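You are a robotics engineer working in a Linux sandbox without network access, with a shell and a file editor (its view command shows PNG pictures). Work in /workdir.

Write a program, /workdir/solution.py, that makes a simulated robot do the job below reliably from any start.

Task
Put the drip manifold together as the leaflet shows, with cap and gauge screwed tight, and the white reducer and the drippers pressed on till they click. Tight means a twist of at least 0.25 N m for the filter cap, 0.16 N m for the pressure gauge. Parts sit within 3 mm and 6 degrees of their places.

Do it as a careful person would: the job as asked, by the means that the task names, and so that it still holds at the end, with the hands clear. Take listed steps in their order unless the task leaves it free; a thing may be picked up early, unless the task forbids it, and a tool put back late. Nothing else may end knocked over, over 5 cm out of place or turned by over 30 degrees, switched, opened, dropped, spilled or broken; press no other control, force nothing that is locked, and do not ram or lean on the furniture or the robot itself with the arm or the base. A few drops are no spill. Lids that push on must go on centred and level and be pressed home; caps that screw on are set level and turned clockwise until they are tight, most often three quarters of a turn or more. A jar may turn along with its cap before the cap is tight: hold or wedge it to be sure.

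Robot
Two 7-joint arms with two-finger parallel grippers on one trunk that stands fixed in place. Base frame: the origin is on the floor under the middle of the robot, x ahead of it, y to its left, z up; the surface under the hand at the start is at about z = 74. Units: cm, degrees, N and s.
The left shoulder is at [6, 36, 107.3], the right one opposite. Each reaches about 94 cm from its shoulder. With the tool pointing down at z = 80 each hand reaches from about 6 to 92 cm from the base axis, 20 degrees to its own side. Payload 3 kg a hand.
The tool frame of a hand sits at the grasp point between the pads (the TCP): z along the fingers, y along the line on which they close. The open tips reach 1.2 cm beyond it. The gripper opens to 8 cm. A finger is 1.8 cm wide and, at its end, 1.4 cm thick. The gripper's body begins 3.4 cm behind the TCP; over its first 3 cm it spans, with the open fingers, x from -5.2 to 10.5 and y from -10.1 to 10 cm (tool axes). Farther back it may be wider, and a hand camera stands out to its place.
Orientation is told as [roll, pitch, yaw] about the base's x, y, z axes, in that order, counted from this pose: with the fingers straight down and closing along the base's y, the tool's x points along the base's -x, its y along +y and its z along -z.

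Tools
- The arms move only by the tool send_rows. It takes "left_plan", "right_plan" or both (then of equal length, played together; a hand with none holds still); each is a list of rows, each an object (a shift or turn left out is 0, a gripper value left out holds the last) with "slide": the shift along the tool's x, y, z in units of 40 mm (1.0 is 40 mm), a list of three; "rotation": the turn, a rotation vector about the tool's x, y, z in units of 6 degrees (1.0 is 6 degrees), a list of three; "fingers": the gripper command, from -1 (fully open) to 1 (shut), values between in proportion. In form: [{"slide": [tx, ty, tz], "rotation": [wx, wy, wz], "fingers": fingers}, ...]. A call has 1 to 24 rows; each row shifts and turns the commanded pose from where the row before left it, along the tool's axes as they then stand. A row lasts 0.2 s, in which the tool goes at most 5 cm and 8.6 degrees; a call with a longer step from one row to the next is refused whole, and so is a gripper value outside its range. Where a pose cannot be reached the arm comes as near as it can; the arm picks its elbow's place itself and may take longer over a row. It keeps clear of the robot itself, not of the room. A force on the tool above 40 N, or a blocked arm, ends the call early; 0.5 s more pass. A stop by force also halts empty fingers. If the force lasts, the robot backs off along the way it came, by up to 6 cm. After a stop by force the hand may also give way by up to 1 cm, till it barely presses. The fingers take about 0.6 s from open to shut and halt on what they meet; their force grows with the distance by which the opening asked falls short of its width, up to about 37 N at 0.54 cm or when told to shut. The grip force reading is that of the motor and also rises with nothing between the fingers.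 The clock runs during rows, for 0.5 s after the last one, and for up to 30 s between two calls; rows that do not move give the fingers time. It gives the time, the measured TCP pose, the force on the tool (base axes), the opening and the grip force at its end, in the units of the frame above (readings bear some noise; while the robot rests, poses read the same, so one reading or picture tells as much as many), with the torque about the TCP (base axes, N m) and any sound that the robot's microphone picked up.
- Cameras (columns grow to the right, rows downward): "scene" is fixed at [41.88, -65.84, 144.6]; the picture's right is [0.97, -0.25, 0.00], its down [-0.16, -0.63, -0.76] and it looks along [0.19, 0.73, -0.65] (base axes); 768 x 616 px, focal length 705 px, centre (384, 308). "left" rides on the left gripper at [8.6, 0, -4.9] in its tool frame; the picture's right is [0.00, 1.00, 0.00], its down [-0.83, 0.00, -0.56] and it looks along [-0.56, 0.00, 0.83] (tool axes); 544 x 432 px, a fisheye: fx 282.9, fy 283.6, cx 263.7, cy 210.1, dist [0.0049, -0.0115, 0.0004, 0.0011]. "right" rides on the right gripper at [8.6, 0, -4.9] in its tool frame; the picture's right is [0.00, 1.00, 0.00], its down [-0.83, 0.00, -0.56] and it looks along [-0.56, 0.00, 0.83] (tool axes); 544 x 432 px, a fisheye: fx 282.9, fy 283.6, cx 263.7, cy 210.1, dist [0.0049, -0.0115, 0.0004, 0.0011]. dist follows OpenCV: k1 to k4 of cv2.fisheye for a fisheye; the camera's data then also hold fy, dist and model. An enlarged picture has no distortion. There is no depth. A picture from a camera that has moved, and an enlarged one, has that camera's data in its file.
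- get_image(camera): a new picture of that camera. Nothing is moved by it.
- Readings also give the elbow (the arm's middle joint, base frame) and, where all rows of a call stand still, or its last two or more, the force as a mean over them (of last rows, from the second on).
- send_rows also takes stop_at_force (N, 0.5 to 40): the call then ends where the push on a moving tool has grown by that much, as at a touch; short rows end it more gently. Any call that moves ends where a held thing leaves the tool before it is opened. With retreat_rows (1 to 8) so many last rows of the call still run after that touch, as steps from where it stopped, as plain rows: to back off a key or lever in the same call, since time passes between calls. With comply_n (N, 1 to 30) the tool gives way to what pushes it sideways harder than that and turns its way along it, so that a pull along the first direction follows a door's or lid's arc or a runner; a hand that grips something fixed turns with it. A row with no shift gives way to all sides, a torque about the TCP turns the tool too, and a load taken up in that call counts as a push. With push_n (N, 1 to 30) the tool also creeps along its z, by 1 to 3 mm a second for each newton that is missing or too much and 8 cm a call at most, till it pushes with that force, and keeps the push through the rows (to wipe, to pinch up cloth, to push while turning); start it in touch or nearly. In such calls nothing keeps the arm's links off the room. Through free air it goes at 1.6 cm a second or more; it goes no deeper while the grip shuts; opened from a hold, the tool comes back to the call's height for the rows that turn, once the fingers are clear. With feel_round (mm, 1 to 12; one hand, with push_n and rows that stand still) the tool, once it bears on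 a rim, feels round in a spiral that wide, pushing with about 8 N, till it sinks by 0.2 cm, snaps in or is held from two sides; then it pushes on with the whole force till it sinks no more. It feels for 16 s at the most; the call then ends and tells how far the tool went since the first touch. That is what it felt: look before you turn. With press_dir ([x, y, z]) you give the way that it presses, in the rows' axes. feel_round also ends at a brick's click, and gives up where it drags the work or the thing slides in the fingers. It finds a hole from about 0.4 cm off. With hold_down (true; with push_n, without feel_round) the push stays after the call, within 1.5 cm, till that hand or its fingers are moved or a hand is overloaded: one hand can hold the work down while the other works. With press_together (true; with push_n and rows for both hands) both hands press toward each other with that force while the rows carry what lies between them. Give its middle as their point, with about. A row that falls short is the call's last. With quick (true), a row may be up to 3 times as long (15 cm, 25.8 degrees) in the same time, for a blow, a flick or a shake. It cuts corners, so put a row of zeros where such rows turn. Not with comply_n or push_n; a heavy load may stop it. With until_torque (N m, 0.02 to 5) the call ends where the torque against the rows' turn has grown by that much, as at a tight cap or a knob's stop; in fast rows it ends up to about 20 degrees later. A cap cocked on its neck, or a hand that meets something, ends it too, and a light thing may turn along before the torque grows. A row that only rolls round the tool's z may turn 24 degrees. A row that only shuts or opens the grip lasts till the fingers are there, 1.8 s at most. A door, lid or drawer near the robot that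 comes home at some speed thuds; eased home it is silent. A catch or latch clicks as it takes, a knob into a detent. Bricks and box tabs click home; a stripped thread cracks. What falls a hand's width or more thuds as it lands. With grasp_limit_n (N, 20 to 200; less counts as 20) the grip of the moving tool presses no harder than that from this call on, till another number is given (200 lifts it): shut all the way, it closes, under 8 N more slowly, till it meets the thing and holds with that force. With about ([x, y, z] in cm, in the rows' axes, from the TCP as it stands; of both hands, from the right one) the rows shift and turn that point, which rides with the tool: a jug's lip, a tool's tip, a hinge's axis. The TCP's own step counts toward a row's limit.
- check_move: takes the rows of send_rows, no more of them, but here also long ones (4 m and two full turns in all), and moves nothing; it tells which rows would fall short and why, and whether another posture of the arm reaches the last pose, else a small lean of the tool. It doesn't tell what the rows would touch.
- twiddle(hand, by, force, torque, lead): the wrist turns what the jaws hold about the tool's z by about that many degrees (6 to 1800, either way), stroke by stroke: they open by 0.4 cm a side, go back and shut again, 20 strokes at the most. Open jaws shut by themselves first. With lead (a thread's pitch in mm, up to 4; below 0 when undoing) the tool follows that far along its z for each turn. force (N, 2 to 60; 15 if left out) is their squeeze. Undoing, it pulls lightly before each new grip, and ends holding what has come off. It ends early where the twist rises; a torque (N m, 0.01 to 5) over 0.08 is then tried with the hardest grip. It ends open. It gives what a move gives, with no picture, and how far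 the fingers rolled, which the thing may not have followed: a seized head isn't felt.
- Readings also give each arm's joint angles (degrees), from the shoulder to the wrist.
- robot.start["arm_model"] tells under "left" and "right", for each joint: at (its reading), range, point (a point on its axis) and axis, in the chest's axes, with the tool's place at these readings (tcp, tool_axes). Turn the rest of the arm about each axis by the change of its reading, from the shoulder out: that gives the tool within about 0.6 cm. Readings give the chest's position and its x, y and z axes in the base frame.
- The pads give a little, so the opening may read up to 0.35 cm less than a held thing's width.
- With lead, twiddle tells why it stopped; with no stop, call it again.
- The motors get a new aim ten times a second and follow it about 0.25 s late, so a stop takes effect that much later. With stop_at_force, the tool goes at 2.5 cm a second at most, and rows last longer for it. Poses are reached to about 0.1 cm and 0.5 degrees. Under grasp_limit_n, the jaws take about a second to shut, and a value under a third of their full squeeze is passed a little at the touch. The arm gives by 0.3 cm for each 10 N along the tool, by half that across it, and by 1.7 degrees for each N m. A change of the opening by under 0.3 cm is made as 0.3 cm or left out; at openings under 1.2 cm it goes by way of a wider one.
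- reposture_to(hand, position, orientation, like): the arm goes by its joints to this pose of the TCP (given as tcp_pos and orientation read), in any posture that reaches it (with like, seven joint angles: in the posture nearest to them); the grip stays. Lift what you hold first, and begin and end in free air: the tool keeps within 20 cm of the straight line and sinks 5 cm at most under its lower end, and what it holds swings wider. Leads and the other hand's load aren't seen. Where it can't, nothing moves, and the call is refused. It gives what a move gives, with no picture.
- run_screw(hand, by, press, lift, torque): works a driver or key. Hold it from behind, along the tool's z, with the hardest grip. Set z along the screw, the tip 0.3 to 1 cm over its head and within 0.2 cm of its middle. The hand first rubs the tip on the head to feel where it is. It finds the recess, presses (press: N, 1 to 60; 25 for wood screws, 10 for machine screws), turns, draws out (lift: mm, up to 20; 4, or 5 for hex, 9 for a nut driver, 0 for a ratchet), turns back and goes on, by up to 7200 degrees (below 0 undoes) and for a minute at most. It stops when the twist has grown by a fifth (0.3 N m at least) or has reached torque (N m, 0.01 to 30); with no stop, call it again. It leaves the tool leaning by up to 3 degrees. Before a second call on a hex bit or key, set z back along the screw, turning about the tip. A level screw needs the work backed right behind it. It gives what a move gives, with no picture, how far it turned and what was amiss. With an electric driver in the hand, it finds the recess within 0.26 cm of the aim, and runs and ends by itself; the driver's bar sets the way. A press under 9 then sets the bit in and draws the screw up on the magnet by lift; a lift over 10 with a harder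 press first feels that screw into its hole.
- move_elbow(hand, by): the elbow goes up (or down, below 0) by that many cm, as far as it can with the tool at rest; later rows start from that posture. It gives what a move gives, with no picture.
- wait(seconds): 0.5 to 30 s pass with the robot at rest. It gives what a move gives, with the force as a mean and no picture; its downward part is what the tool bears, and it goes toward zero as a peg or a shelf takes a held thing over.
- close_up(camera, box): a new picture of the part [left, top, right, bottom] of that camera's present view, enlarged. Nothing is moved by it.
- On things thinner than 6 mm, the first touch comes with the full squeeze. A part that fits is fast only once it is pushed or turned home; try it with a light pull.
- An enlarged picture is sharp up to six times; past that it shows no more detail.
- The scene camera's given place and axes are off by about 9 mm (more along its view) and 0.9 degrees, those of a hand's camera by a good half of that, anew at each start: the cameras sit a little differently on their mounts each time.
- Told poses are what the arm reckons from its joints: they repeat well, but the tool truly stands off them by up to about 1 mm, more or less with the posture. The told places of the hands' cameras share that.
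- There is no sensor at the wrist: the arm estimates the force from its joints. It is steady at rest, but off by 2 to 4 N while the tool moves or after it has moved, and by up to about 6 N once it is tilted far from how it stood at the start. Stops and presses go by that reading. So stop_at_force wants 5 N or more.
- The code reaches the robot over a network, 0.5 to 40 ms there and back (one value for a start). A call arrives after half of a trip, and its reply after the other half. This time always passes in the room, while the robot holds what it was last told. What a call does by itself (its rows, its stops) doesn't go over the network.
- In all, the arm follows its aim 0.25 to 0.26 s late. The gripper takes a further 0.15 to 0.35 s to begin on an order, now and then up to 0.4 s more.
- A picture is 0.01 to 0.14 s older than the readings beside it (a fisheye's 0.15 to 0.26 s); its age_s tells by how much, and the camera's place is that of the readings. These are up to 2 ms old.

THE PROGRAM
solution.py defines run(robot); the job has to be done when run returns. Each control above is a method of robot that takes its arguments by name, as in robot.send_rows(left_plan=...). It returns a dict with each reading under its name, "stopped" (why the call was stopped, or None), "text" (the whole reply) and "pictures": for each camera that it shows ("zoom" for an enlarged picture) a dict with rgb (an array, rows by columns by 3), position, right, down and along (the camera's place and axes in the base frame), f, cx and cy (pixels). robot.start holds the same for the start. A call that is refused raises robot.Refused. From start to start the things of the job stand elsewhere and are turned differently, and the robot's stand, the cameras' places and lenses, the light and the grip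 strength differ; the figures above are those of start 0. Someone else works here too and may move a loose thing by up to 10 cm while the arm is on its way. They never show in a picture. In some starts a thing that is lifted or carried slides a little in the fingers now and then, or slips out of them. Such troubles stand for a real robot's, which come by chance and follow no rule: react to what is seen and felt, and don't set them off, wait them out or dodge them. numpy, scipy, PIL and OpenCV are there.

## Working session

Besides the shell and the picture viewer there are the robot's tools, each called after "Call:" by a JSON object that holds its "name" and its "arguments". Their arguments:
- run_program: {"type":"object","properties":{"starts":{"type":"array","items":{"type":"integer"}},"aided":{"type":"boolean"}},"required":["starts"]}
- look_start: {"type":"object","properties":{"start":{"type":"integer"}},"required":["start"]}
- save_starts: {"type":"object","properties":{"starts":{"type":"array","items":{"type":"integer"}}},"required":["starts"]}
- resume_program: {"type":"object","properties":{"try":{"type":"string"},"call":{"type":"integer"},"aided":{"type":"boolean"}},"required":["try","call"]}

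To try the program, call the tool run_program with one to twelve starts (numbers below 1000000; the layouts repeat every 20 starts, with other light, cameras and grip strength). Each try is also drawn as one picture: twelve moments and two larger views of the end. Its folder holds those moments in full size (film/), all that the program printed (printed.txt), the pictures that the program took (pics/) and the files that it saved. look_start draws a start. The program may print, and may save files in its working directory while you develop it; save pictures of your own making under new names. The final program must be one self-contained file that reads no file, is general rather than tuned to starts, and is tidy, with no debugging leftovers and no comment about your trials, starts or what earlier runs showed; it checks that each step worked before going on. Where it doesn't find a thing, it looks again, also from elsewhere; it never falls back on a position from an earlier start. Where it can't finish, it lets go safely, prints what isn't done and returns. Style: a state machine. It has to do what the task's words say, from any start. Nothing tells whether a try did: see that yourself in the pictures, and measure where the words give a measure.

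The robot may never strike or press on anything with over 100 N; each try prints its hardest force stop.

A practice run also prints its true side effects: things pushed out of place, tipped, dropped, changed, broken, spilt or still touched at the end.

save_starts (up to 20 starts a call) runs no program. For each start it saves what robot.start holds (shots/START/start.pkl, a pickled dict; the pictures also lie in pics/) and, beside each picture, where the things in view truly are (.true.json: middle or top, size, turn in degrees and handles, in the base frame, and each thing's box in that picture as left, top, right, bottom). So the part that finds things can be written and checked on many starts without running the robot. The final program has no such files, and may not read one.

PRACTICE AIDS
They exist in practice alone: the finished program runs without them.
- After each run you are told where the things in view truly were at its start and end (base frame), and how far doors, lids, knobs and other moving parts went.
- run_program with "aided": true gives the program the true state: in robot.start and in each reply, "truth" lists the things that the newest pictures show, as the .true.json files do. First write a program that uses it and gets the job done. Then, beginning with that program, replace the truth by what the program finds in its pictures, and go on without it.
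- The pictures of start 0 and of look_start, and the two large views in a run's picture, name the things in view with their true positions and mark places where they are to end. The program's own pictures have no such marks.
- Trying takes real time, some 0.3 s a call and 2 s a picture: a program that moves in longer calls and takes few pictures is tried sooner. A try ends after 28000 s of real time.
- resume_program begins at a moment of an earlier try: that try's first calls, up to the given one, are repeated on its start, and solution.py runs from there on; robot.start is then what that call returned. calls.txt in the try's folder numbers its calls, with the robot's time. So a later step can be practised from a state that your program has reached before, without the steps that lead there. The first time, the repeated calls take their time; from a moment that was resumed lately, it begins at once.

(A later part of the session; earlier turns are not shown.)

```bash
cd /workdir && cat src/40_manifold.py src/50_things.py
```

```text
# ---------------------------------------------------------------- the manifold and the cameras' mounts

SOCKET_TOP = 5.9
SOCKETS = np.array([(x, y, SOCKET_TOP) for x in (2.2, -2.2) for y in (4.2, 0.0, -4.2)])
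STUD_Y, HOUSING_Y, NIPPLE_Y = 9.6, 15.8, 21.8
SOCKET_RIM = Shape([Piece(ring_points(1.0, 0), "light")])
PADS = Shape([Piece(np.vstack([corners((-0.92, 4 * side, -0.495), (0.92, 4.875 * side, 0.865)),
                               corners((-0.585, 4 * side, -0.495), (0.585, 4.875 * side, FINGERTIP))]), "dark")
              for side in (1, -1)])


def level_grid(middle, half, pitch, z):
    xs, ys = (m + np.arange(-round(h / pitch), round(h / pitch) + 1) * pitch for m, h in zip(middle, half))
    return np.stack(np.meshgrid(xs, ys, [z], indexing="ij"), -1)[:, :, 0]


def match_sockets(view, middle, half, yaws, pitch):
    """Where the six light rings show best: (likeness, frame)."""
    grid = level_grid(middle, np.add(half, 6.5), pitch, TABLE + SOCKET_TOP)
    picture = np.clip(view.sample("light", view.project(grid)), -0.5, 3)
    picture[~view.shows(grid.reshape(-1, 3), 0).reshape(picture.shape)] = 1
    patch, best = level_grid((0, 0), (6.5, 6.5), pitch, SOCKET_TOP), (0.0, None)
    for yaw in yaws:
        gap = np.linalg.norm(patch[:, :, None] - SOCKETS @ turn(EZ, yaw).T, axis=-1).min(-1)
        inside = (abs(patch @ turn(EZ, yaw))[..., :2] < (3.5, 5.5)).all(-1)
        pattern = cv2.GaussianBlur(((gap > 0.5) & (gap < 1.0)).astype(np.float32), (0, 0), 0.15 / pitch)
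        likeness = cv2.matchTemplate(picture, pattern, cv2.TM_CCOEFF_NORMED, mask=inside.astype(np.float32))
        likeness[~(abs(likeness) < 1)] = 0
        spot = np.array(np.unravel_index(likeness.argmax(), likeness.shape)) + len(patch) // 2
        if likeness.max() > best[0]:
            best = (float(likeness.max()), flat_frame(*grid[tuple(spot)][:2], TABLE, yaw))
    return best


def yaw_of(frame):
    return heading(frame.R[:, 0])


def socket_marks(view, manifold):
    """The pixels of the sockets' middles in a close view, as (view, socket, pixel)."""
    _, frame = match_sockets(view, manifold.p[:2], (2.5, 2.5), yaw_of(manifold) + np.arange(-3, 4, 1.5), 0.07)
    marks = []
    for socket in SOCKETS if frame else ():
        found = fit(SOCKET_RIM, lambda x, v: v.camera.local(SOCKET_RIM.points * x[2] + frame(socket) + (*x[:2], 0)),
                    (0, 0, 1), (0.3, 0.3, 0.1), [view], (0.3, 0.2, 0.1, 0.06))
        if found.support > 0.75 and found.count > 20 and abs(found.x[2] - 1) < 0.09:
            marks.append((view, socket, view.project(frame(socket) + (*found.x[:2], 0))))
    return marks


def pad_marks(views, mount):
    """The pixels of the open pads' middles in wide views, as (view, place on the tool, pixel)."""
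    def seat(x):
        return mount.inverse() @ Frame(x[:3], turn(CAMERA.axis, x[3]))

    views = [view.screened([]) for view in views]
    found = fit(PADS, lambda x, v: seat(x)(PADS.points), np.zeros(4), (0.3, 0.3, 0.3, 1), views,
                (0.4, 0.3, 0.2, 0.15, 0.1, 0.06))
    if found.support < 0.6:
        return []
    return [(views[0], spot, views[0].pixels(seat(found.x)(spot))) for spot in ((0, 4.4, 0.3), (0, -4.4, 0.3))]


def solve_mount(sockets, pads, manifold):
    """The camera's true seat on the hand and the manifold's frame, with the misfit in cm."""
    views = list({id(view): view for view, _, _ in sockets}.values())
    first = np.r_[np.zeros(6), manifold.p[:2], TABLE, yaw_of(manifold), np.zeros(3 * len(views))]
    spread = np.r_[0.6, 0.6, 0.6, 0.6, 0.6, 0.6, 5, 5, 0.06, 10, np.full(3 * len(views), 0.05)]

    def misses(x):
        mount, frame = CAMERA @ Frame(x[:3], spin(x[3:6])), flat_frame(*x[6:10])
        cameras = [(view.tool @ mount).moved(shift) for view, shift in zip(views, x[10:].reshape(-1, 3))]
        gaps = [(view.pixels(cameras[views.index(view)].local(frame(spot))) - pixel) / view.f * 25
                for view, spot, pixel in sockets]
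        gaps += [(view.pixels(mount.local(spot)) - pixel) / view.f * 10 for view, spot, pixel in pads]
        return np.r_[np.ravel(gaps) / 0.01, (x - first) / spread]

    result = least_squares(misses, first)
    x = result.x
    return CAMERA @ Frame(x[:3], spin(x[3:6])), flat_frame(*x[6:10]), 0.01 * np.std(result.fun[:-len(first)])


def colour_gain(view):
    """Gains that give the table its usual colour."""
    grid = level_grid((55, view.camera.p[1]), (18, 25), 1.0, TABLE).reshape(-1, 3)
    u, v = view.project(grid[view.shows(grid)]).astype(int).T
    return np.clip(TABLE_COLOUR / np.median(view.rgb[v, u], axis=0), 0.6, 1.6)


# ---------------------------------------------------------------- the things on the table, and finding them

WORK_AREA = ((64.0, 0.0), (40.0, 64.0))
SURE = 0.67
Rest = namedtuple("Rest", "height rise top radius")
Grips = namedtuple("Grips", "hold handle waist")


class Kind:
    """A round part: its sections as (colour, profile), the ways in which it can rest, and where it is gripped.

    A rest tells the height of the middle, how far the axis rises (degrees), and the height and the radius
    of the patch of colour by which the part is spotted; the usual rest comes first. The grips are places on
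    the axis: hold, to fit it; handle, to pass it on; waist, to move it while it lies.
    """

    def __init__(self, name, colour, sections, rests, grips, bore=0.0):
        self.name, self.colour, self.rests, self.grips, self.bore = name, colour, rests, grips, bore
        self.shape = Shape([Piece(lathe(profile), paint) for paint, profile in sections])
        self.shaded = Shape([Piece(points, "any" if paint in (None, "white") else paint)
                             for points, paint in self.shape.pieces])
        self.drums = [(max(r for r, _ in profile), profile[0][1], profile[-1][1]) for _, profile in sections]
        self.cores = {paint: [] for paint, _ in sections if paint}
        for (paint, _), (radius, low, high) in zip(sections, self.drums):
            for z in (0.8 * low + 0.2 * high, 0.2 * low + 0.8 * high) if paint else ():
                self.cores[paint] += list(ring_points(0.55 * radius + 0.45 * bore, z, count=6))
        self.skin = np.vstack([ring_points(radius, z, count=24) for radius, low, high in self.drums
                               for z in np.linspace(low, high, math.ceil((high - low) / 0.45) + 1)])

    def solids(self, frame):
        return [Cylinder(frame, *drum) for drum in self.drums]

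    def box(self, frame, margin):
        return frame(corners(self.skin.min(0) - margin, self.skin.max(0) + margin))


def dripper_kind(colour):
    sections = [[(0.31, -1.93), (0.39, -1.78), (0.39, -0.65)], [(1.0, -0.65), (1.0, 0.66), (0.87, 0.78)],
                [(0.25, 0.78), (0.25, 1.44)], [(0.33, 1.44), (0.215, 1.95)]]
    return Kind(colour + " dripper", colour, [(colour, profile) for profile in sections],
                [Rest(1.0, 0, 1.1, 0.9), Rest(0.85, 16, 1.0, 0.9)], Grips(0.68, -1.72, 0.05))


RED, GREEN, YELLOW = map(dripper_kind, ("red", "green", "yellow"))
FILTER = Kind("filter", "blue",
              [("blue", [(1.35, -3.01), (1.35, -2.28)]), (None, [(1.3, -2.28), (1.3, 2.25)]),
               ("blue", [(1.35, 2.25), (1.35, 3.01)])],
              [Rest(3.01, 90, 5.8, 1.1)], Grips(2.7, -1.0, 0.0))
SEAL = Kind("seal", "red", [("red", [(2.475, -0.22), (2.475, 0.22)])],
            [Rest(2.22, 90, 2.3, 2.45), Rest(0.22, 90, 0.3, 2.45)], Grips(0.8, None, None), bore=1.92)
CAP = Kind("cap", "blue", [("blue", [(2.5, -1.94), (2.5, 1.44), (2.12, 1.94)])],
           [Rest(1.94, 90, 3.0, 2.0)], Grips(0.7, -1.75, 0.0))
GAUGE = Kind("gauge", "white",
             [(None, [(1.0, -1.6), (1.0, 0.0)]), (None, [(2.08, 0.0), (2.08, 1.42), (1.9, 1.54)]),
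              ("white", [(1.92, 1.54), (1.92, 1.56)])],
             [Rest(1.6, 90, 3.15, 1.6)], Grips(1.0, -1.35, 0.7))
REDUCER = Kind("reducer", "white",
               [("white", [(1.6, -3.5), (1.6, -1.15)]), ("white", [(1.4, -1.15), (1.4, 1.11), (1.0, 1.51)]),
                ("yellow", [(0.76, 1.51), (0.76, 3.54)])],
               [Rest(1.45, -2.5, 1.7, 1.3)], Grips(0.6, -2.4, -0.1))


def manifold_solids(frame):
    drums = [(x, y, 1.0, SOCKET_TOP) for x, y, _ in SOCKETS]
    drums += [(0, STUD_Y, 1.2, 5.4), (0, STUD_Y, 0.5, 6.3), (0, HOUSING_Y, 2.45, 6.45), (0, HOUSING_Y, 1.8, 8.1),
              (0, NIPPLE_Y, 1.6, 5.0), (0, NIPPLE_Y, 0.75, 6.9)]
    return [Box(frame, (-5, -7.2, 0), (5, 24.8, 1.0)), Box(frame, (-3.8, -6.1, 0), (3.8, 6.1, 4.3)),
            Box(frame, (-1.4, 6, 0), (1.4, NIPPLE_Y, 4.0)),
            *(Cylinder(frame.slid((x, y, 0)), radius, 0, top) for x, y, radius, top in drums)]


class Slab:
    """A box of one colour that stands on the table, told by the face that shows: rack, stand or leaflet."""

    def __init__(self, name, colour, face, half, depth, area):
        self.name, self.colour, self.face, self.area = name, colour, face, area
        self.low, self.high = (-half[0], -half[1], -depth), (*half, 0)
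        self.shape = Shape([Piece(face(corners(self.low, self.high)), colour)])
        self.inner, self.outer = (face(self.border(np.add(half, grow))) for grow in (-1.0, 1.2))

    @staticmethod
    def border(half):
        along = np.linspace(-0.85, 0.85, 6)
        return np.array([spot for t in along for side in (1, -1) for spot in ((t, side, 0), (side, t, 0))]) * (*half, 0)

    def solid(self, frame):
        return Box(frame @ self.face, self.low, self.high)

    def find(self, views, manifold):
        """Its frame, looked for in its area round the manifold, or None."""
        places = manifold(level_grid(*self.area, 1.0, 0).reshape(-1, 3))
        best, guess = 0.1, None
        for yaw in yaw_of(manifold) + np.arange(-16, 17, 4):
            points = places[:, None] + np.vstack([self.inner, self.outer]) @ turn(EZ, yaw).T
            total, weight = 0, 1e-3
            for view in views:
                uv = view.project(points)
                seen = ((uv > 0) & (uv < view.size)).all(-1)
                total, weight = total + seen * np.clip(view.sample(self.colour, uv) - 0.4, 0, 1), weight + seen
            inner, outer = np.split(total / weight, 2, axis=1)
            score = (inner - outer).mean(1)
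            if score.max() > best:
                best, guess = score.max(), flat_frame(*places[score.argmax()], yaw)
        return guess and self.refit(guess, views, (2.0, 1.4, 1.0, 0.6, 0.4, 0.3))

    def refit(self, guess, views, reaches):
        def frame(x):
            return guess @ flat_frame(x[0], x[1], 0, x[2])

        return frame(fit(self.shape, lambda x, view: view.camera.local(frame(x)(self.shape.points)), np.zeros(3),
                         np.array([1, 1, 3]) * reaches[0], views, reaches).x)


RACK = Slab("rack", "warm", Frame((0, 0, 2.0)), (4.5, 7.8), 2.0, ((-4, -24), (12, 12)))
STAND = Slab("seal's stand", "warm", Frame((0, 0, 0.7)), (3.0, 6.2), 0.7, ((-12, 32), (12, 14)))
LEAFLET = Slab("leaflet", "white", Frame((7.5, 0, 13.2), turn(EY, -60)), (15.0, 21.0), 0.3, ((16, 8), (11, 22)))


def layer(views, grid, colour):
    """What most views show of a colour on a level grid: from -1 to 1, and -1 where none sees."""
    stack = []
    for view in views:
        coarse = grid[2::4, 2::4]
        seen = view.shows(coarse.reshape(-1, 3)).reshape(coarse.shape[:2]).astype(np.uint8)
        if seen.any():
            values = np.clip(2 * view.sample(colour, view.project(grid)) - 1.8, -1, 1)
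            stack.append(np.where(cv2.resize(seen, grid.shape[1::-1], interpolation=cv2.INTER_NEAREST), values, 9))
    stack = np.sort(stack + [np.full(grid.shape[:2], 9.0)], axis=0)
    count = (stack < 9).sum(0)[None]
    middle = sum(np.take_along_axis(stack, k, 0)[0] for k in (np.maximum(count - 1, 0) // 2, count // 2)) / 2
    return np.where(count[0] > 0, middle, -1).astype(np.float32)


def spots_of(kind, rest, views, area):
    """Places where the part's colour shows at the height of this rest, the clearest first."""
    pitch = 0.3
    grid = level_grid(*area, pitch, TABLE + rest.top)
    radii = np.linalg.norm(level_grid((0, 0), (rest.radius,) * 2, pitch, 0), axis=-1)
    disc = (radii <= rest.radius) & (radii >= kind.bore)
    score = cv2.filter2D(layer(views, grid, kind.colour), -1, (disc / disc.sum()).astype(np.float32))
    score = cv2.GaussianBlur(score, (0, 0), 0.6)
    peaks = (score >= cv2.dilate(score, np.ones((9, 9)))) & (score > -0.3)
    spots = []
    for spot in grid[peaks][np.argsort(-score[peaks])][:300]:
        if all(np.linalg.norm(spot - other) > 1.2 for other in spots):
            spots.append(spot)
    return spots


def nearest_views(views, point, count):
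    showing = [view for view in views if view.shows(point + corners((-1, -1, 0), (1, 1, 1))).sum() >= 3]
    return sorted(showing, key=lambda view: np.linalg.norm(view.camera.p - point) / view.f[0])[:count]


def locate(shape, guess, views, shifts, turns, reaches):
    """Fit a shape, beginning at a guessed frame: (support, frame).

    shifts (three vectors) and turns (two, in degrees) tell which ways and how far the guess may be off.
    """
    def frame(x):
        return Frame(guess.p + x[:3] @ shifts, spin(x[3:] @ turns) @ guess.R)

    found = fit(shape, lambda x, view: view.camera.local(frame(x)(shape.points)), np.zeros(5), np.ones(5),
                views, reaches)
    return found.support, frame(found.x)


def locate_resting(kind, guess, views, slip, reaches, give=1.0):
    """Fit a part that rests on something; give scales how far its height and its rise may change."""
    level = unit(np.cross(EZ, guess.axis) + 1e-6 * EX)
    lying = abs(guess.axis[2]) < 0.98
    turns = np.array([np.cross(guess.axis, level) * (25 * slip if lying else give), level * give * (4 if lying else 1)])
    return locate(kind.shape, guess, views, np.diag([slip, slip, give * (0.12 if lying else 0.03)]), turns, reaches)


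def colour_met(kind, frames, views, paint):
    """For each frame, given as places and axes: how well the views show the part's colour there."""
    places, axes = frames
    points = np.stack([places[:, None] + np.array(kind.cores[paint]) @ R.T for R in axes])
    points = points.reshape(-1, len(kind.cores[paint]), 3)
    score = sum(np.clip(view.sample(paint, view.project(points)), 0, 1.3).mean(1) for view in views)
    return score.reshape(len(axes), len(places)) / len(views)


def resting_guesses(kind, rest, spot, views):
    """The frames near a spot in which the part's colour is best met: either way round if it lies."""
    places = level_grid(spot[:2], (1.5, 1.5), 0.3, TABLE + rest.height).reshape(-1, 3)
    axes = [turn(EZ, yaw) @ turn(EY, 90 - rest.rise) for yaw in (range(0, 360, 10) if abs(rest.rise) < 90 else [0])]
    score = colour_met(kind, (places, axes), views, kind.colour)
    first = score.max(1).argmax()
    return [Frame(places[score[i] >= score[i].max() - 0.02].mean(0), axes[i])
            for i in {first, (first + len(axes) // 2) % len(axes)}]


def find_parts(kind, rests, views, fixed, area):
    """The parts of a kind that rest in the area, clear of what is fixed, as (support, frame), the surest first."""
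    found = []
    for rest in rests:
        for spot in [spot for spot in spots_of(kind, rest, views, area) if room(spot, fixed) > 0.25][:10]:
            near = nearest_views(views, spot, 4)
            for guess in resting_guesses(kind, rest, spot, near) if near else ():
                found.append(locate_resting(kind, guess, near, 0.6, (0.6, 0.4, 0.3, 0.2, 0.15)))
    parts = []
    for support, frame in sorted(found, key=lambda f: -f[0]):
        if support > SURE and room(frame(kind.skin), fixed) > -0.5:
            if all(np.linalg.norm(frame.p - other.p) > 1.8 for _, other in parts):
                parts.append((support, frame))
    return parts


def find_in_hand(kind, held, view):
    """Where a held part is, in the tool's frame: it may have slid along the pads and turned between them."""
    tool, expected = view.tool, view.tool @ held
    guesses = [expected]
    paint = "yellow" if kind is REDUCER else kind.colour
    if paint != "white":
        places = expected.p + level_grid((0, 0), (1.2, 1.2), 0.15, 0).reshape(-1, 3) @ tool.R.T[[0, 2, 1]]
        axes = [turn(tool.R[:, 1], degrees) @ expected.R for degrees in range(-30, 31, 6)]
        score = colour_met(kind, (places, axes), [view], paint)
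        for i in {2, 5, 8, score.max(1).argmax()}:
            guesses.append(Frame(places[score[i] >= score[i].max() - 0.02].mean(0), axes[i]))
    else:
        guesses += [expected.moved(tool.R @ (x, 0, z)) for x in (-0.5, 0, 0.5) for z in (-0.5, 0, 0.5) if x or z]
    shifts = tool.R.T * np.array([[0.4], [0.04], [0.4]])
    turns = np.array([8 * tool.R[:, 1], unit(np.cross(tool.R[:, 1], expected.axis) + 1e-6 * EX)])
    fits = [locate(kind.shaded, guess, [view], shifts, turns, (0.4, 0.3, 0.2, 0.1, 0.06, 0.04)) for guess in guesses]
    log('  in hand fits', [round(s, 2) for s, f in fits])  #DEV
    support, frame = max([(fits[0][0] + 0.03, fits[0][1])] + fits[1:], key=lambda f: f[0])
    return support, tool.inverse() @ frame


class Part:
    def __init__(self, kind, frame, fresh=True):
        self.kind, self.frame, self.fresh = kind, frame, fresh

    def solids(self):
        return self.kind.solids(self.frame)


class Bench:
    """What is known to be on the table."""

    def __init__(self, needed):
        self.needed = Counter(needed)
        self.manifold, self.slabs = None, {}
        self.loose, self.fitted = [], []
        self.fallen, self.astray = set(), False

    def fixed(self):
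        solids = manifold_solids(self.manifold) + [slab.solid(frame) for slab, frame in self.slabs.items()]
        if LEAFLET in self.slabs:
            solids.append(Box(self.slabs[LEAFLET] @ LEAFLET.face, (-15, -21, -18), (15, 21, 0)))
        return solids + [solid for part in self.fitted for solid in part.solids()]

    def solids(self, but=None):
        solids = self.fixed() + [solid for part in self.loose if part is not but for solid in part.solids()]
        if STAND in self.slabs:
            post, peg = (self.slabs[STAND].slid((0, y, 0)) for y in (3.2, -4.4))
            solids += [Cylinder(post, 2.2, 0, 2.0), Cylinder(post, 1.85, 0, 2.38), Cylinder(peg, 0.4, 0, 1.7)]
        return solids

    def of_kind(self, kind):
        return [part for part in self.loose if part.kind is kind]

    def find_slabs(self, views):
        views = [view.screened(view.screens + manifold_solids(self.manifold)) for view in views]
        found = {slab: slab.find(views, self.manifold) for slab in (RACK, STAND, LEAFLET)}
        self.slabs.update({slab: frame for slab, frame in found.items() if frame})

    def refit_rack(self, view):
        if RACK in self.slabs and np.linalg.norm(self.slabs[RACK].p - view.camera.p) < 35:
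            view = view.screened(view.screens + manifold_solids(self.manifold))
            self.slabs[RACK] = RACK.refit(self.slabs[RACK], [view], (0.3, 0.25, 0.2, 0.15))

    def find_loose(self, views, area=WORK_AREA):
        """Take the parts that the views show in the area; others stay where they were, but are not fresh."""
        fixed = self.fixed()
        views = [view.screened(view.screens + fixed) for view in views]
        missing, loose = self.needed - Counter(part.kind for part in self.fitted), []
        for kind, count in missing.items():
            rests = kind.rests if kind in self.fallen or kind is SEAL else kind.rests[:1]
            found = find_parts(kind, rests, views, fixed, area)[:count]
            if found: log('  found', kind.name, *['%.2f %s %s' % (s, f.p, f.axis) for s, f in found])  #DEV
            old = [Part(kind, part.frame, False) for part in self.of_kind(kind)
                   if all(np.linalg.norm(part.frame.p - frame.p) > 1.8 for _, frame in found)]
            old.sort(key=lambda part: -np.linalg.norm(part.frame.p[:2] - area[0]))
            loose += ([Part(kind, frame) for _, frame in found] + old)[:count]
        self.loose = loose
```

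```bash
cd /workdir && cat src/60_plan.py
```

```text
# ---------------------------------------------------------------- the leaflet's steps, and planning

State = enum.Enum("State", "SURVEY CALIBRATE MAP SEARCH CHOOSE LOOK PICK SET_DOWN HAND_OVER BRING "
                           "LET_GO LAY SCREW PRESS CHECK RECOVER FINISH DONE")

# place: of the fitted part's middle, in the manifold's frame; entry and touch: the heights above it at which
# the part is still free and at which it first bears; then: the state that fastens it; torque: what is tight.
Step = namedtuple("Step", "kind place entry touch then torque", defaults=[0.0])
STEPS = [Step(FILTER, (0, HOUSING_Y, 7.0), 4.6, 0.0, State.LET_GO),
         Step(SEAL, (0, HOUSING_Y, 6.65), 4.6, 3.7, State.LAY),
         Step(CAP, (0, HOUSING_Y, 8.8), 3.6, 0.6, State.SCREW, 0.25),
         Step(GAUGE, (0, STUD_Y, 7.2), 1.4, 0.55, State.SCREW, 0.16),
         Step(REDUCER, (0, NIPPLE_Y, 8.5), 2.5, 0.17, State.PRESS),
         *(Step(kind, SOCKETS[socket] + 0.65 * EZ, 1.9, 0.2, State.PRESS) for kind, socket in
           ((RED, 0), (RED, 4), (GREEN, 2), (GREEN, 3), (YELLOW, 1), (YELLOW, 5)))]

HOVER = 3.5
HOLD_TILTS = (0, -8, -16, -24, 8, 16, 24)
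MEETING = (48.0, 0.0)
SEAL_WALL = 2.15
IMPOSSIBLE = 60.0
Seat = namedtuple("Seat", "cost hand tilt yaws")
Grasp = namedtuple("Grasp", "cost hand part pose width span then seat")


def cheapest(options, judge):
    """The best of (cost, ...) options; judge gives one with its full cost, which is no lower, or None."""
    best = None
    for option in sorted(options, key=lambda option: option[0]):
        if best and option[0] >= best[0]:
            break
        judged = judge(option)
        if judged and (not best or judged[0] < best[0]):
            best = judged
    return best


def crowding(gap):
    """A cost for having little room."""
    return 1 / min(gap, 0.8) - 1 / 0.8


def usual_hold(kind, tilt):
    """The part's frame in the tool's, when it is held for fitting."""
    if kind is SEAL:
        return Frame((0, SEAL_WALL, kind.grips.hold), aim(0, tilt)).inverse()
    return Frame((0, 0, kind.grips.hold), aim(0, tilt)).inverse()


def tilt_of(held):
    """0 for a part that is held from its outlet end, -90 crosswise, -180 from its inlet end."""
    return (math.degrees(math.atan2(held.axis[0], -held.axis[2])) + 270) % 360 - 270


def seat_pose(hand, step, held, yaw, height):
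    """The tool pose that holds the part upright, this high above its place."""
    axes = swing(aim(yaw) @ held.axis, EZ) @ aim(yaw)
    return Frame(hand.manifold(step.place) + height * EZ - axes @ held.p, axes)


def open_width(kind):
    """An opening that frees a fitted part."""
    return 1.6 if kind is SEAL else 2 * max(r for r, low, high in kind.drums if high > kind.grips.hold - 1.2) + 0.8


def plan_seat(hand, step, held, solids):
    """The yaw at which the hand can fit the part; for screwing, the longest clockwise run of yaws."""
    middle = hand.bearing(hand.manifold(step.place)) - 45 * hand.side
    lowest = step.entry if step.then is State.LAY else 0.0
    costs = {}
    for yaw in middle + np.arange(140, -141, -10):
        low, high = (seat_pose(hand, step, held, yaw, height) for height in (lowest, step.entry + 1))
        if hand.reaches(low) and hand.reaches(high):
            gap = hand_room(low, open_width(step.kind), solids)
            if gap > 0.1:
                costs[yaw] = hand.strain(low) + crowding(gap) + abs(yaw - middle - 30 * hand.side) / 150
    tilt = tilt_of(held)
    if step.then is State.SCREW:
        good = [yaw for yaw in costs if costs[yaw] < 5]
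        runs = [[yaw for _, yaw in run] for _, run in
                itertools.groupby(enumerate(good), lambda item: round(item[1] - middle + 10 * item[0]))]
        seats = [Seat(abs(tilt) / 4 + np.mean([costs[yaw] for yaw in run]) + 30 / len(run), hand, tilt, run)
                 for run in runs if len(run) > 4]
    else:
        seats = [Seat(abs(tilt) / 4 + cost, hand, tilt, [yaw]) for yaw, cost in costs.items()]
    return min(seats, key=lambda seat: seat.cost, default=None)


def plan_seats(hands, step, solids):
    seats = [plan_seat(hand, step, usual_hold(step.kind, tilt), solids) for hand in hands for tilt in HOLD_TILTS]
    return [seat for seat in seats if seat]


def on_post(part):
    return part.kind is SEAL and part.frame.p[2] > TABLE + 1.9 and abs(part.frame.axis[2]) > 0.97


def fitting_grasps(part, seat):
    """For a part that stands: the hand that fits it takes it as it will hold it there."""
    if part.frame.axis[2] > 0.97 and not on_post(part):
        hold = usual_hold(part.kind, seat.tilt).inverse()
        for yaw in range(0, 360, 15):
            pose = Frame(part.frame.p, swing(EZ, part.frame.axis) @ turn(EZ, yaw)) @ hold
            yield Grasp(seat.cost, seat.hand, part, pose, 0, 0, State.BRING, seat)


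def passing_grasps(part, seat):
    """For a part that lies or stands on its head: the other hand takes it by its inlet end."""
    axis = part.frame.axis
    if part.kind is SEAL or axis[2] > 0.4:
        return
    yaws = range(0, 360, 15) if axis[2] < -0.97 else [heading(axis)]
    for yaw, tilt in itertools.product(yaws, (0, 15, 30, 42) if axis[2] < -0.4 else (0,)):
        pose = Frame(part.frame((0, 0, part.kind.grips.handle)), aim(yaw, tilt))
        opening = seat.tilt - tilt_of(pose.inverse() @ part.frame)
        if opening > 70:
            cost = seat.cost + tilt / 15 + abs(opening - 90) / 10
            yield Grasp(cost, seat.hand.other, part, pose, 0, 0, State.HAND_OVER, seat)


def seal_grasps(part, hand):
    """To move the seal: across it while it is on its post, else by its wall."""
    up = swing(EZ, part.frame.axis * np.sign(part.frame.axis[2]))
    for yaw in range(0, 360, 15):
        out = up @ turn(EZ, yaw) @ EY
        ways = [(0, (0, 0, SEAL.grips.hold), aim(yaw))] if on_post(part) else [
            (abs(tilt) / 8 + 8 * max(0, -out[2]), SEAL_WALL * out + SEAL.grips.hold * EZ, aim(yaw + flip, tilt))
            for flip in (0, 180) for tilt in (0, -15, 15, -28)]
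        for cost, offset, axes in ways:
            yield Grasp(cost, hand, part, Frame(part.frame.p + offset, axes), 0, 0, State.SET_DOWN, None)


def straddle(part, pose):
    """The pose shifted so that the part is midway between the fingers, and the part's width there."""
    q = pose.local(part.frame(part.kind.skin))
    between = q[(abs(q[:, 0]) < 0.95) & (q[:, 2] < 2.5), 1]
    if not len(between):
        return pose, 0.0
    return pose.slid((0, (between.max() + between.min()) / 2, 0)), np.ptp(between)


def off_ground(part, pose, width, clear):
    """The pose drawn back till the fingertips clear what the part rests on."""
    ground = part.frame(part.kind.skin)[:, 2].min()
    ground = ground if ground > TABLE + 0.6 and not on_post(part) else TABLE
    back = max(0, ground + clear - pose(finger_skin(round(width, 1)))[:, 2].min()) / -pose.axis[2]
    return pose.slid((0, 0, -back))


def judge_grasp(grasp, solids):
    """The grasp with its opening and its full cost; None if it can't be made."""
    hand, part, pose = grasp.hand, grasp.part, grasp.pose
    if hand.overreach(pose) or hand.overreach(pose.moved(HOVER * EZ)):
        return None
    if part.kind is SEAL and not on_post(part):
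        span, widths, clear = 0.6, (1.6, 1.25), 0.05
    else:
        (pose, span), clear, solids = straddle(part, pose), 0.14, solids + part.solids()
        widths = [width for width in span + np.array([2.0, 1.3, 0.85, 0.6]) if 1.2 < width < 8]
    judged = []
    for width in widths:
        raised = off_ground(part, pose, width, clear)
        gap = hand_room(raised, width, solids)
        if gap > 0.1:
            cost = grasp.cost + crowding(gap) + hand.strain(raised) - 0.05 * (width - widths[0])
            judged.append(grasp._replace(cost=cost, pose=raised, width=width, span=span))
    return min(judged, key=lambda grasp: grasp.cost, default=None)


def free_grasp(hand, part, solids, x):
    """Any hold that serves to move the part; its cost is over IMPOSSIBLE if it can't be made.

    x holds the tool's yaw, tilt and lean, its shifts along its x, y and z, and the opening to spare.
    """
    yaw, tilt, lean, along, aside, back, spare = x
    kind, standing = part.kind, abs(part.frame.axis[2]) > 0.97
    ends = part.frame(np.outer([kind.skin[:, 2].min(), kind.skin[:, 2].max()], EZ))
    spot = ends[ends[:, 2].argmax()] - 0.8 * EZ if standing else part.frame((0, 0, kind.grips.waist))
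    pose, span = straddle(part, Frame(spot + turn(EZ, yaw) @ (along, 0, 0), aim(yaw, tilt, lean)))
    width = max(span + spare + 2 * abs(aside), 1.25)
    pose = off_ground(part, pose.slid((0, aside, -abs(back))), min(width, 8), 0.14)
    axis = pose.local(np.linspace(*ends, 30))
    edge = abs(axis[:, 0]).min()
    depth = axis[abs(axis[:, 0]) < edge + 0.4, 2].min() + 0.6 * standing
    skew = math.degrees(math.asin(min(1, abs(part.frame.axis @ pose.R[:, 1]))))
    gap = hand_room(pose, min(width, 8), solids)
    cost = (np.interp(skew, (0, 25, 45, 65, 90), (0, 2.5, 5, 5, 2)) + abs(tilt) / 10 + abs(lean) / 4 + abs(along)
            + 2 * abs(aside) + 6 * edge + 6 * max(0, depth - 0.5) + crowding(max(gap, 0.1)) + hand.strain(pose))
    excess = np.maximum(0, [4 * (0.1 - gap), 4 * (edge - 0.45), 4 * (depth - 1.15), width - 8, 0.3 - span,
                            hand.overreach(pose)]).sum()
    return Grasp(cost + (IMPOSSIBLE + 10 * excess) * (excess > 0), hand, part, pose, width, span, State.SET_DOWN, None)


def plan_move(hands, part, solids):
    """The best grasp by which to move the part, or None."""
    if part.kind is SEAL:
        return cheapest([grasp for hand in hands for grasp in seal_grasps(part, hand)],
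                        lambda grasp: judge_grasp(grasp, solids))
    solids = [solid for solid in solids if solid.distance(part.frame.p) < 24] + part.solids()
    best = None
    for tilts, alongs, count in (((0,), (0,), 2), ((0, -14, -27, 14, 30), (0, 2, -2), 12)):
        seeds = [(free_grasp(hand, part, solids, x), x) for hand in hands
                 if hand.slack(Frame(part.frame.p, aim())) > -14
                 for yaw in heading(part.frame.axis) + np.arange(0, 360, 15) for tilt in tilts for along in alongs
                 for x in [np.array([yaw, tilt, 0, along, 0, 0, 1.2])]]
        taken = []
        for grasp, x in sorted(seeds, key=lambda seed: seed[0].cost):
            if len(taken) < count and all(abs(x - other)[[0, 1, 3]] @ (1, 1, 10) > 25 for other in taken):
                taken.append(x)
                grasp = refine_grasp(grasp, x, solids)
                best = min(best or grasp, grasp, key=lambda grasp: grasp.cost)
        if best and best.cost < 4:
            break
    return best if best and best.cost < IMPOSSIBLE else None


def refine_grasp(grasp, x, solids):
    """Walk downhill from a free grasp, in random steps that shrink where they fail."""
    dice, size = np.random.default_rng(0), 1.0
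    for _ in range(260):
        step = size * dice.normal(size=7) * (8, 6, 4, 0.4, 0.4, 0.2, 0.4) * (dice.random(7) < 0.5)
        other = free_grasp(grasp.hand, grasp.part, solids, x + step)
        if other.cost < grasp.cost:
            grasp, x, size = other, x + step, min(1.5, size * 1.5)
        else:
            size = max(0.15, size * 0.96)
        if grasp.cost < 0.5:
            break
    return grasp


def plan_grasp(hands, part, seats, solids):
    """The best way for one of the hands to take the part toward its seat: straight, passed on, or moved first."""
    options = [grasp for seat in seats for grasp in (*fitting_grasps(part, seat), *passing_grasps(part, seat))
               if grasp.hand in hands]
    detour = min(seat.cost for seat in seats) + 8
    direct = cheapest(options, lambda grasp: judge_grasp(grasp, solids))
    if direct and direct.cost < detour:
        return direct
    moved = plan_move(hands, part, solids)
    moved = moved and moved._replace(cost=moved.cost + detour)
    return min(filter(None, (direct, moved)), key=lambda grasp: grasp.cost, default=None)


def plan_set_down(hand, axes, width, solids, picker):
    """A pose that sets the load down in the open, turned so that the picker, and best both hands, can take it."""
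    kind, held = hand.load.kind, hand.held
    axis = axes @ held.axis
    rise = math.degrees(math.asin(np.clip(axis[2], -1, 1)))
    rise = min([rest.rise for rest in kind.rests] + [-90] * (kind is SEAL), key=lambda other: abs(other - rise))
    rested = Frame(R=swing(axis, turn(EZ, heading(axis)) @ turn(EY, -rise) @ EX) @ axes)
    lying = abs(rise) < 80

    def judge(option):
        cost, spot, share, yaw = option
        level = turn(EZ, yaw - heading(axis)) @ blend(Frame(R=axes), rested, share).R
        depth = min((hand.load_skin() @ level.T)[:, 2].min(), (finger_skin(round(width, 1)) @ level.T)[:, 2].min() - 0.08)
        pose = Frame((*(spot - level @ held.p)[:2], TABLE - depth), level)
        if hand.reaches(pose, 3) and hand_room(pose, width, solids) > 0.5:
            for taker in (hand, hand.other):
                taken = Frame(spot, aim(yaw if lying else taker.bearing(spot)))
                cost += (20 if taker is picker else 2) * (taker.strain(taken) > 1 or not taker.reaches(taken))
            return cost + hand.strain(pose) + gap_between(Frame(R=level), Frame(R=hand.pose.R))[1] / 200, pose

    spots = level_grid((53, 0), (9, 30), 3.0, TABLE + 1).reshape(-1, 3)
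    gaps = np.min([solid.distance(spots) for solid in solids], axis=0)
    costs = 2 * np.maximum(0, 10 - gaps) + np.linalg.norm(spots - hand.pose.p, axis=1) / 12
    costs += np.maximum(0, abs(spots[:, 1] - (10 * picker.side if picker else 0)) - 16) / 3
    options = [(costs[i] + 20 * (1 - share) + lying * abs(yaw) / 60, spots[i], share, yaw)
               for i in np.argsort(costs)[:10] if gaps[i] > 4.5
               for share in (1, 0.75, 0.5, 0.25, 0) for yaw in range(-180, 180, 15)]
    best = cheapest(options, judge)


def plan_meeting(giver, tilt, solids):
    """The giver's pose and the taker's axes for passing the load on, the two hands in a V."""
    kind = giver.load.kind
    half = (tilt - tilt_of(giver.held)) / 2
    axes = aim(90 * giver.side, -half)
    for z in np.arange(TABLE + 7, TABLE + 30):
        pose = Frame((*MEETING, z), aim(-90 * giver.side, -half))
        taking = Frame((pose @ giver.held)((0, 0, kind.grips.hold)), axes)
        if min(hand_room(pose, 6.0, solids, giver.load_skin()), hand_room(taking, 6.0, solids)) > 1.5:
            break
    return pose, axes


def plan_route(hand, goal, solids):
    """Poses that lead clear of the solids to the goal, no higher than need be; None if there is no way."""
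    start, load = hand.order, hand.load_skin()
    width = round(hand.width, 1)
    need = min(1.2, min(hand_room(pose, width, solids, load) for pose in (start, goal)) - 0.1)

    def lifted(pose, z, back):
        via = Frame((*pose.p[:2], max(z, pose.p[2])), pose.R)
        inward = unit((hand.shoulder - pose.p) * (1, 1, 0))
        via = via.moved(back * inward)
        return via.moved(inward * np.clip(min(2.0, hand.slack(pose)) - hand.slack(via), 0, 10) * 1.1)

    low = min(start.p[2], goal.p[2])
    ways = [(rise + 1.5 * back + 3 * early, rise, back, early) for rise in (0, 2, 4, 6, 9, 12, 16, 22, 28)
            for back in (0, 6, 14) for early in range(3 if back else 1)]
    for _, rise, back, early in sorted(ways):
        z = low + rise
        vias = [lifted(start, z, 0), lifted(start, z, back), lifted(goal, z, back), lifted(goal, z, 0), goal]
        vias = vias[:3] + vias[4:] if early == 1 else vias[1:] if early == 2 else vias
        goals = []
        for via in vias:
            if max(gap_between(via, goals[-1] if goals else start)) > 0.3 or via is goal:
                goals.append(via)
        poses = hand.through(goals, 1.5, 7.5)
        if all(hand.reaches(pose, 0.3) or max(gap_between(pose, start)) < 8 for pose in poses[::2]):
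            if all(hand_room(pose, width, solids, load) > need for pose in poses):
                return goals
    return None


def plan_viewpoints(hand, target, points, solids, yaw=None):
    """Poses from which the hand's camera sees the points best, from different sides."""
    bearing, scored = hand.bearing(target), []
    for swerve, tilt, distance in itertools.product(range(-120, 121, 30), (15, 32, 0, -15), (20, 25, 31)):
        pose = facing(target, bearing + swerve, tilt, distance)
        if hand.reaches(pose, 2) and pose.p[2] > TABLE + 9:
            hidden = 1 - in_sight(pose(hand.mount.p), points, solids).mean()
            turning = abs((bearing + swerve - (bearing if yaw is None else yaw) + 180) % 360 - 180)
            scored.append((12 * hidden + abs(tilt - 15) / 20 + distance / 8 + turning / 120 + hand.strain(pose), pose))
    chosen = []
    for _, pose in sorted(scored, key=lambda item: item[0]):
        eye = pose(CAMERA.p)
        if all(np.linalg.norm(eye - other(CAMERA.p)) > 9 for other in chosen) and hand_room(pose, 8.0, solids) > 2:
            chosen.append(pose)
            yield pose
```

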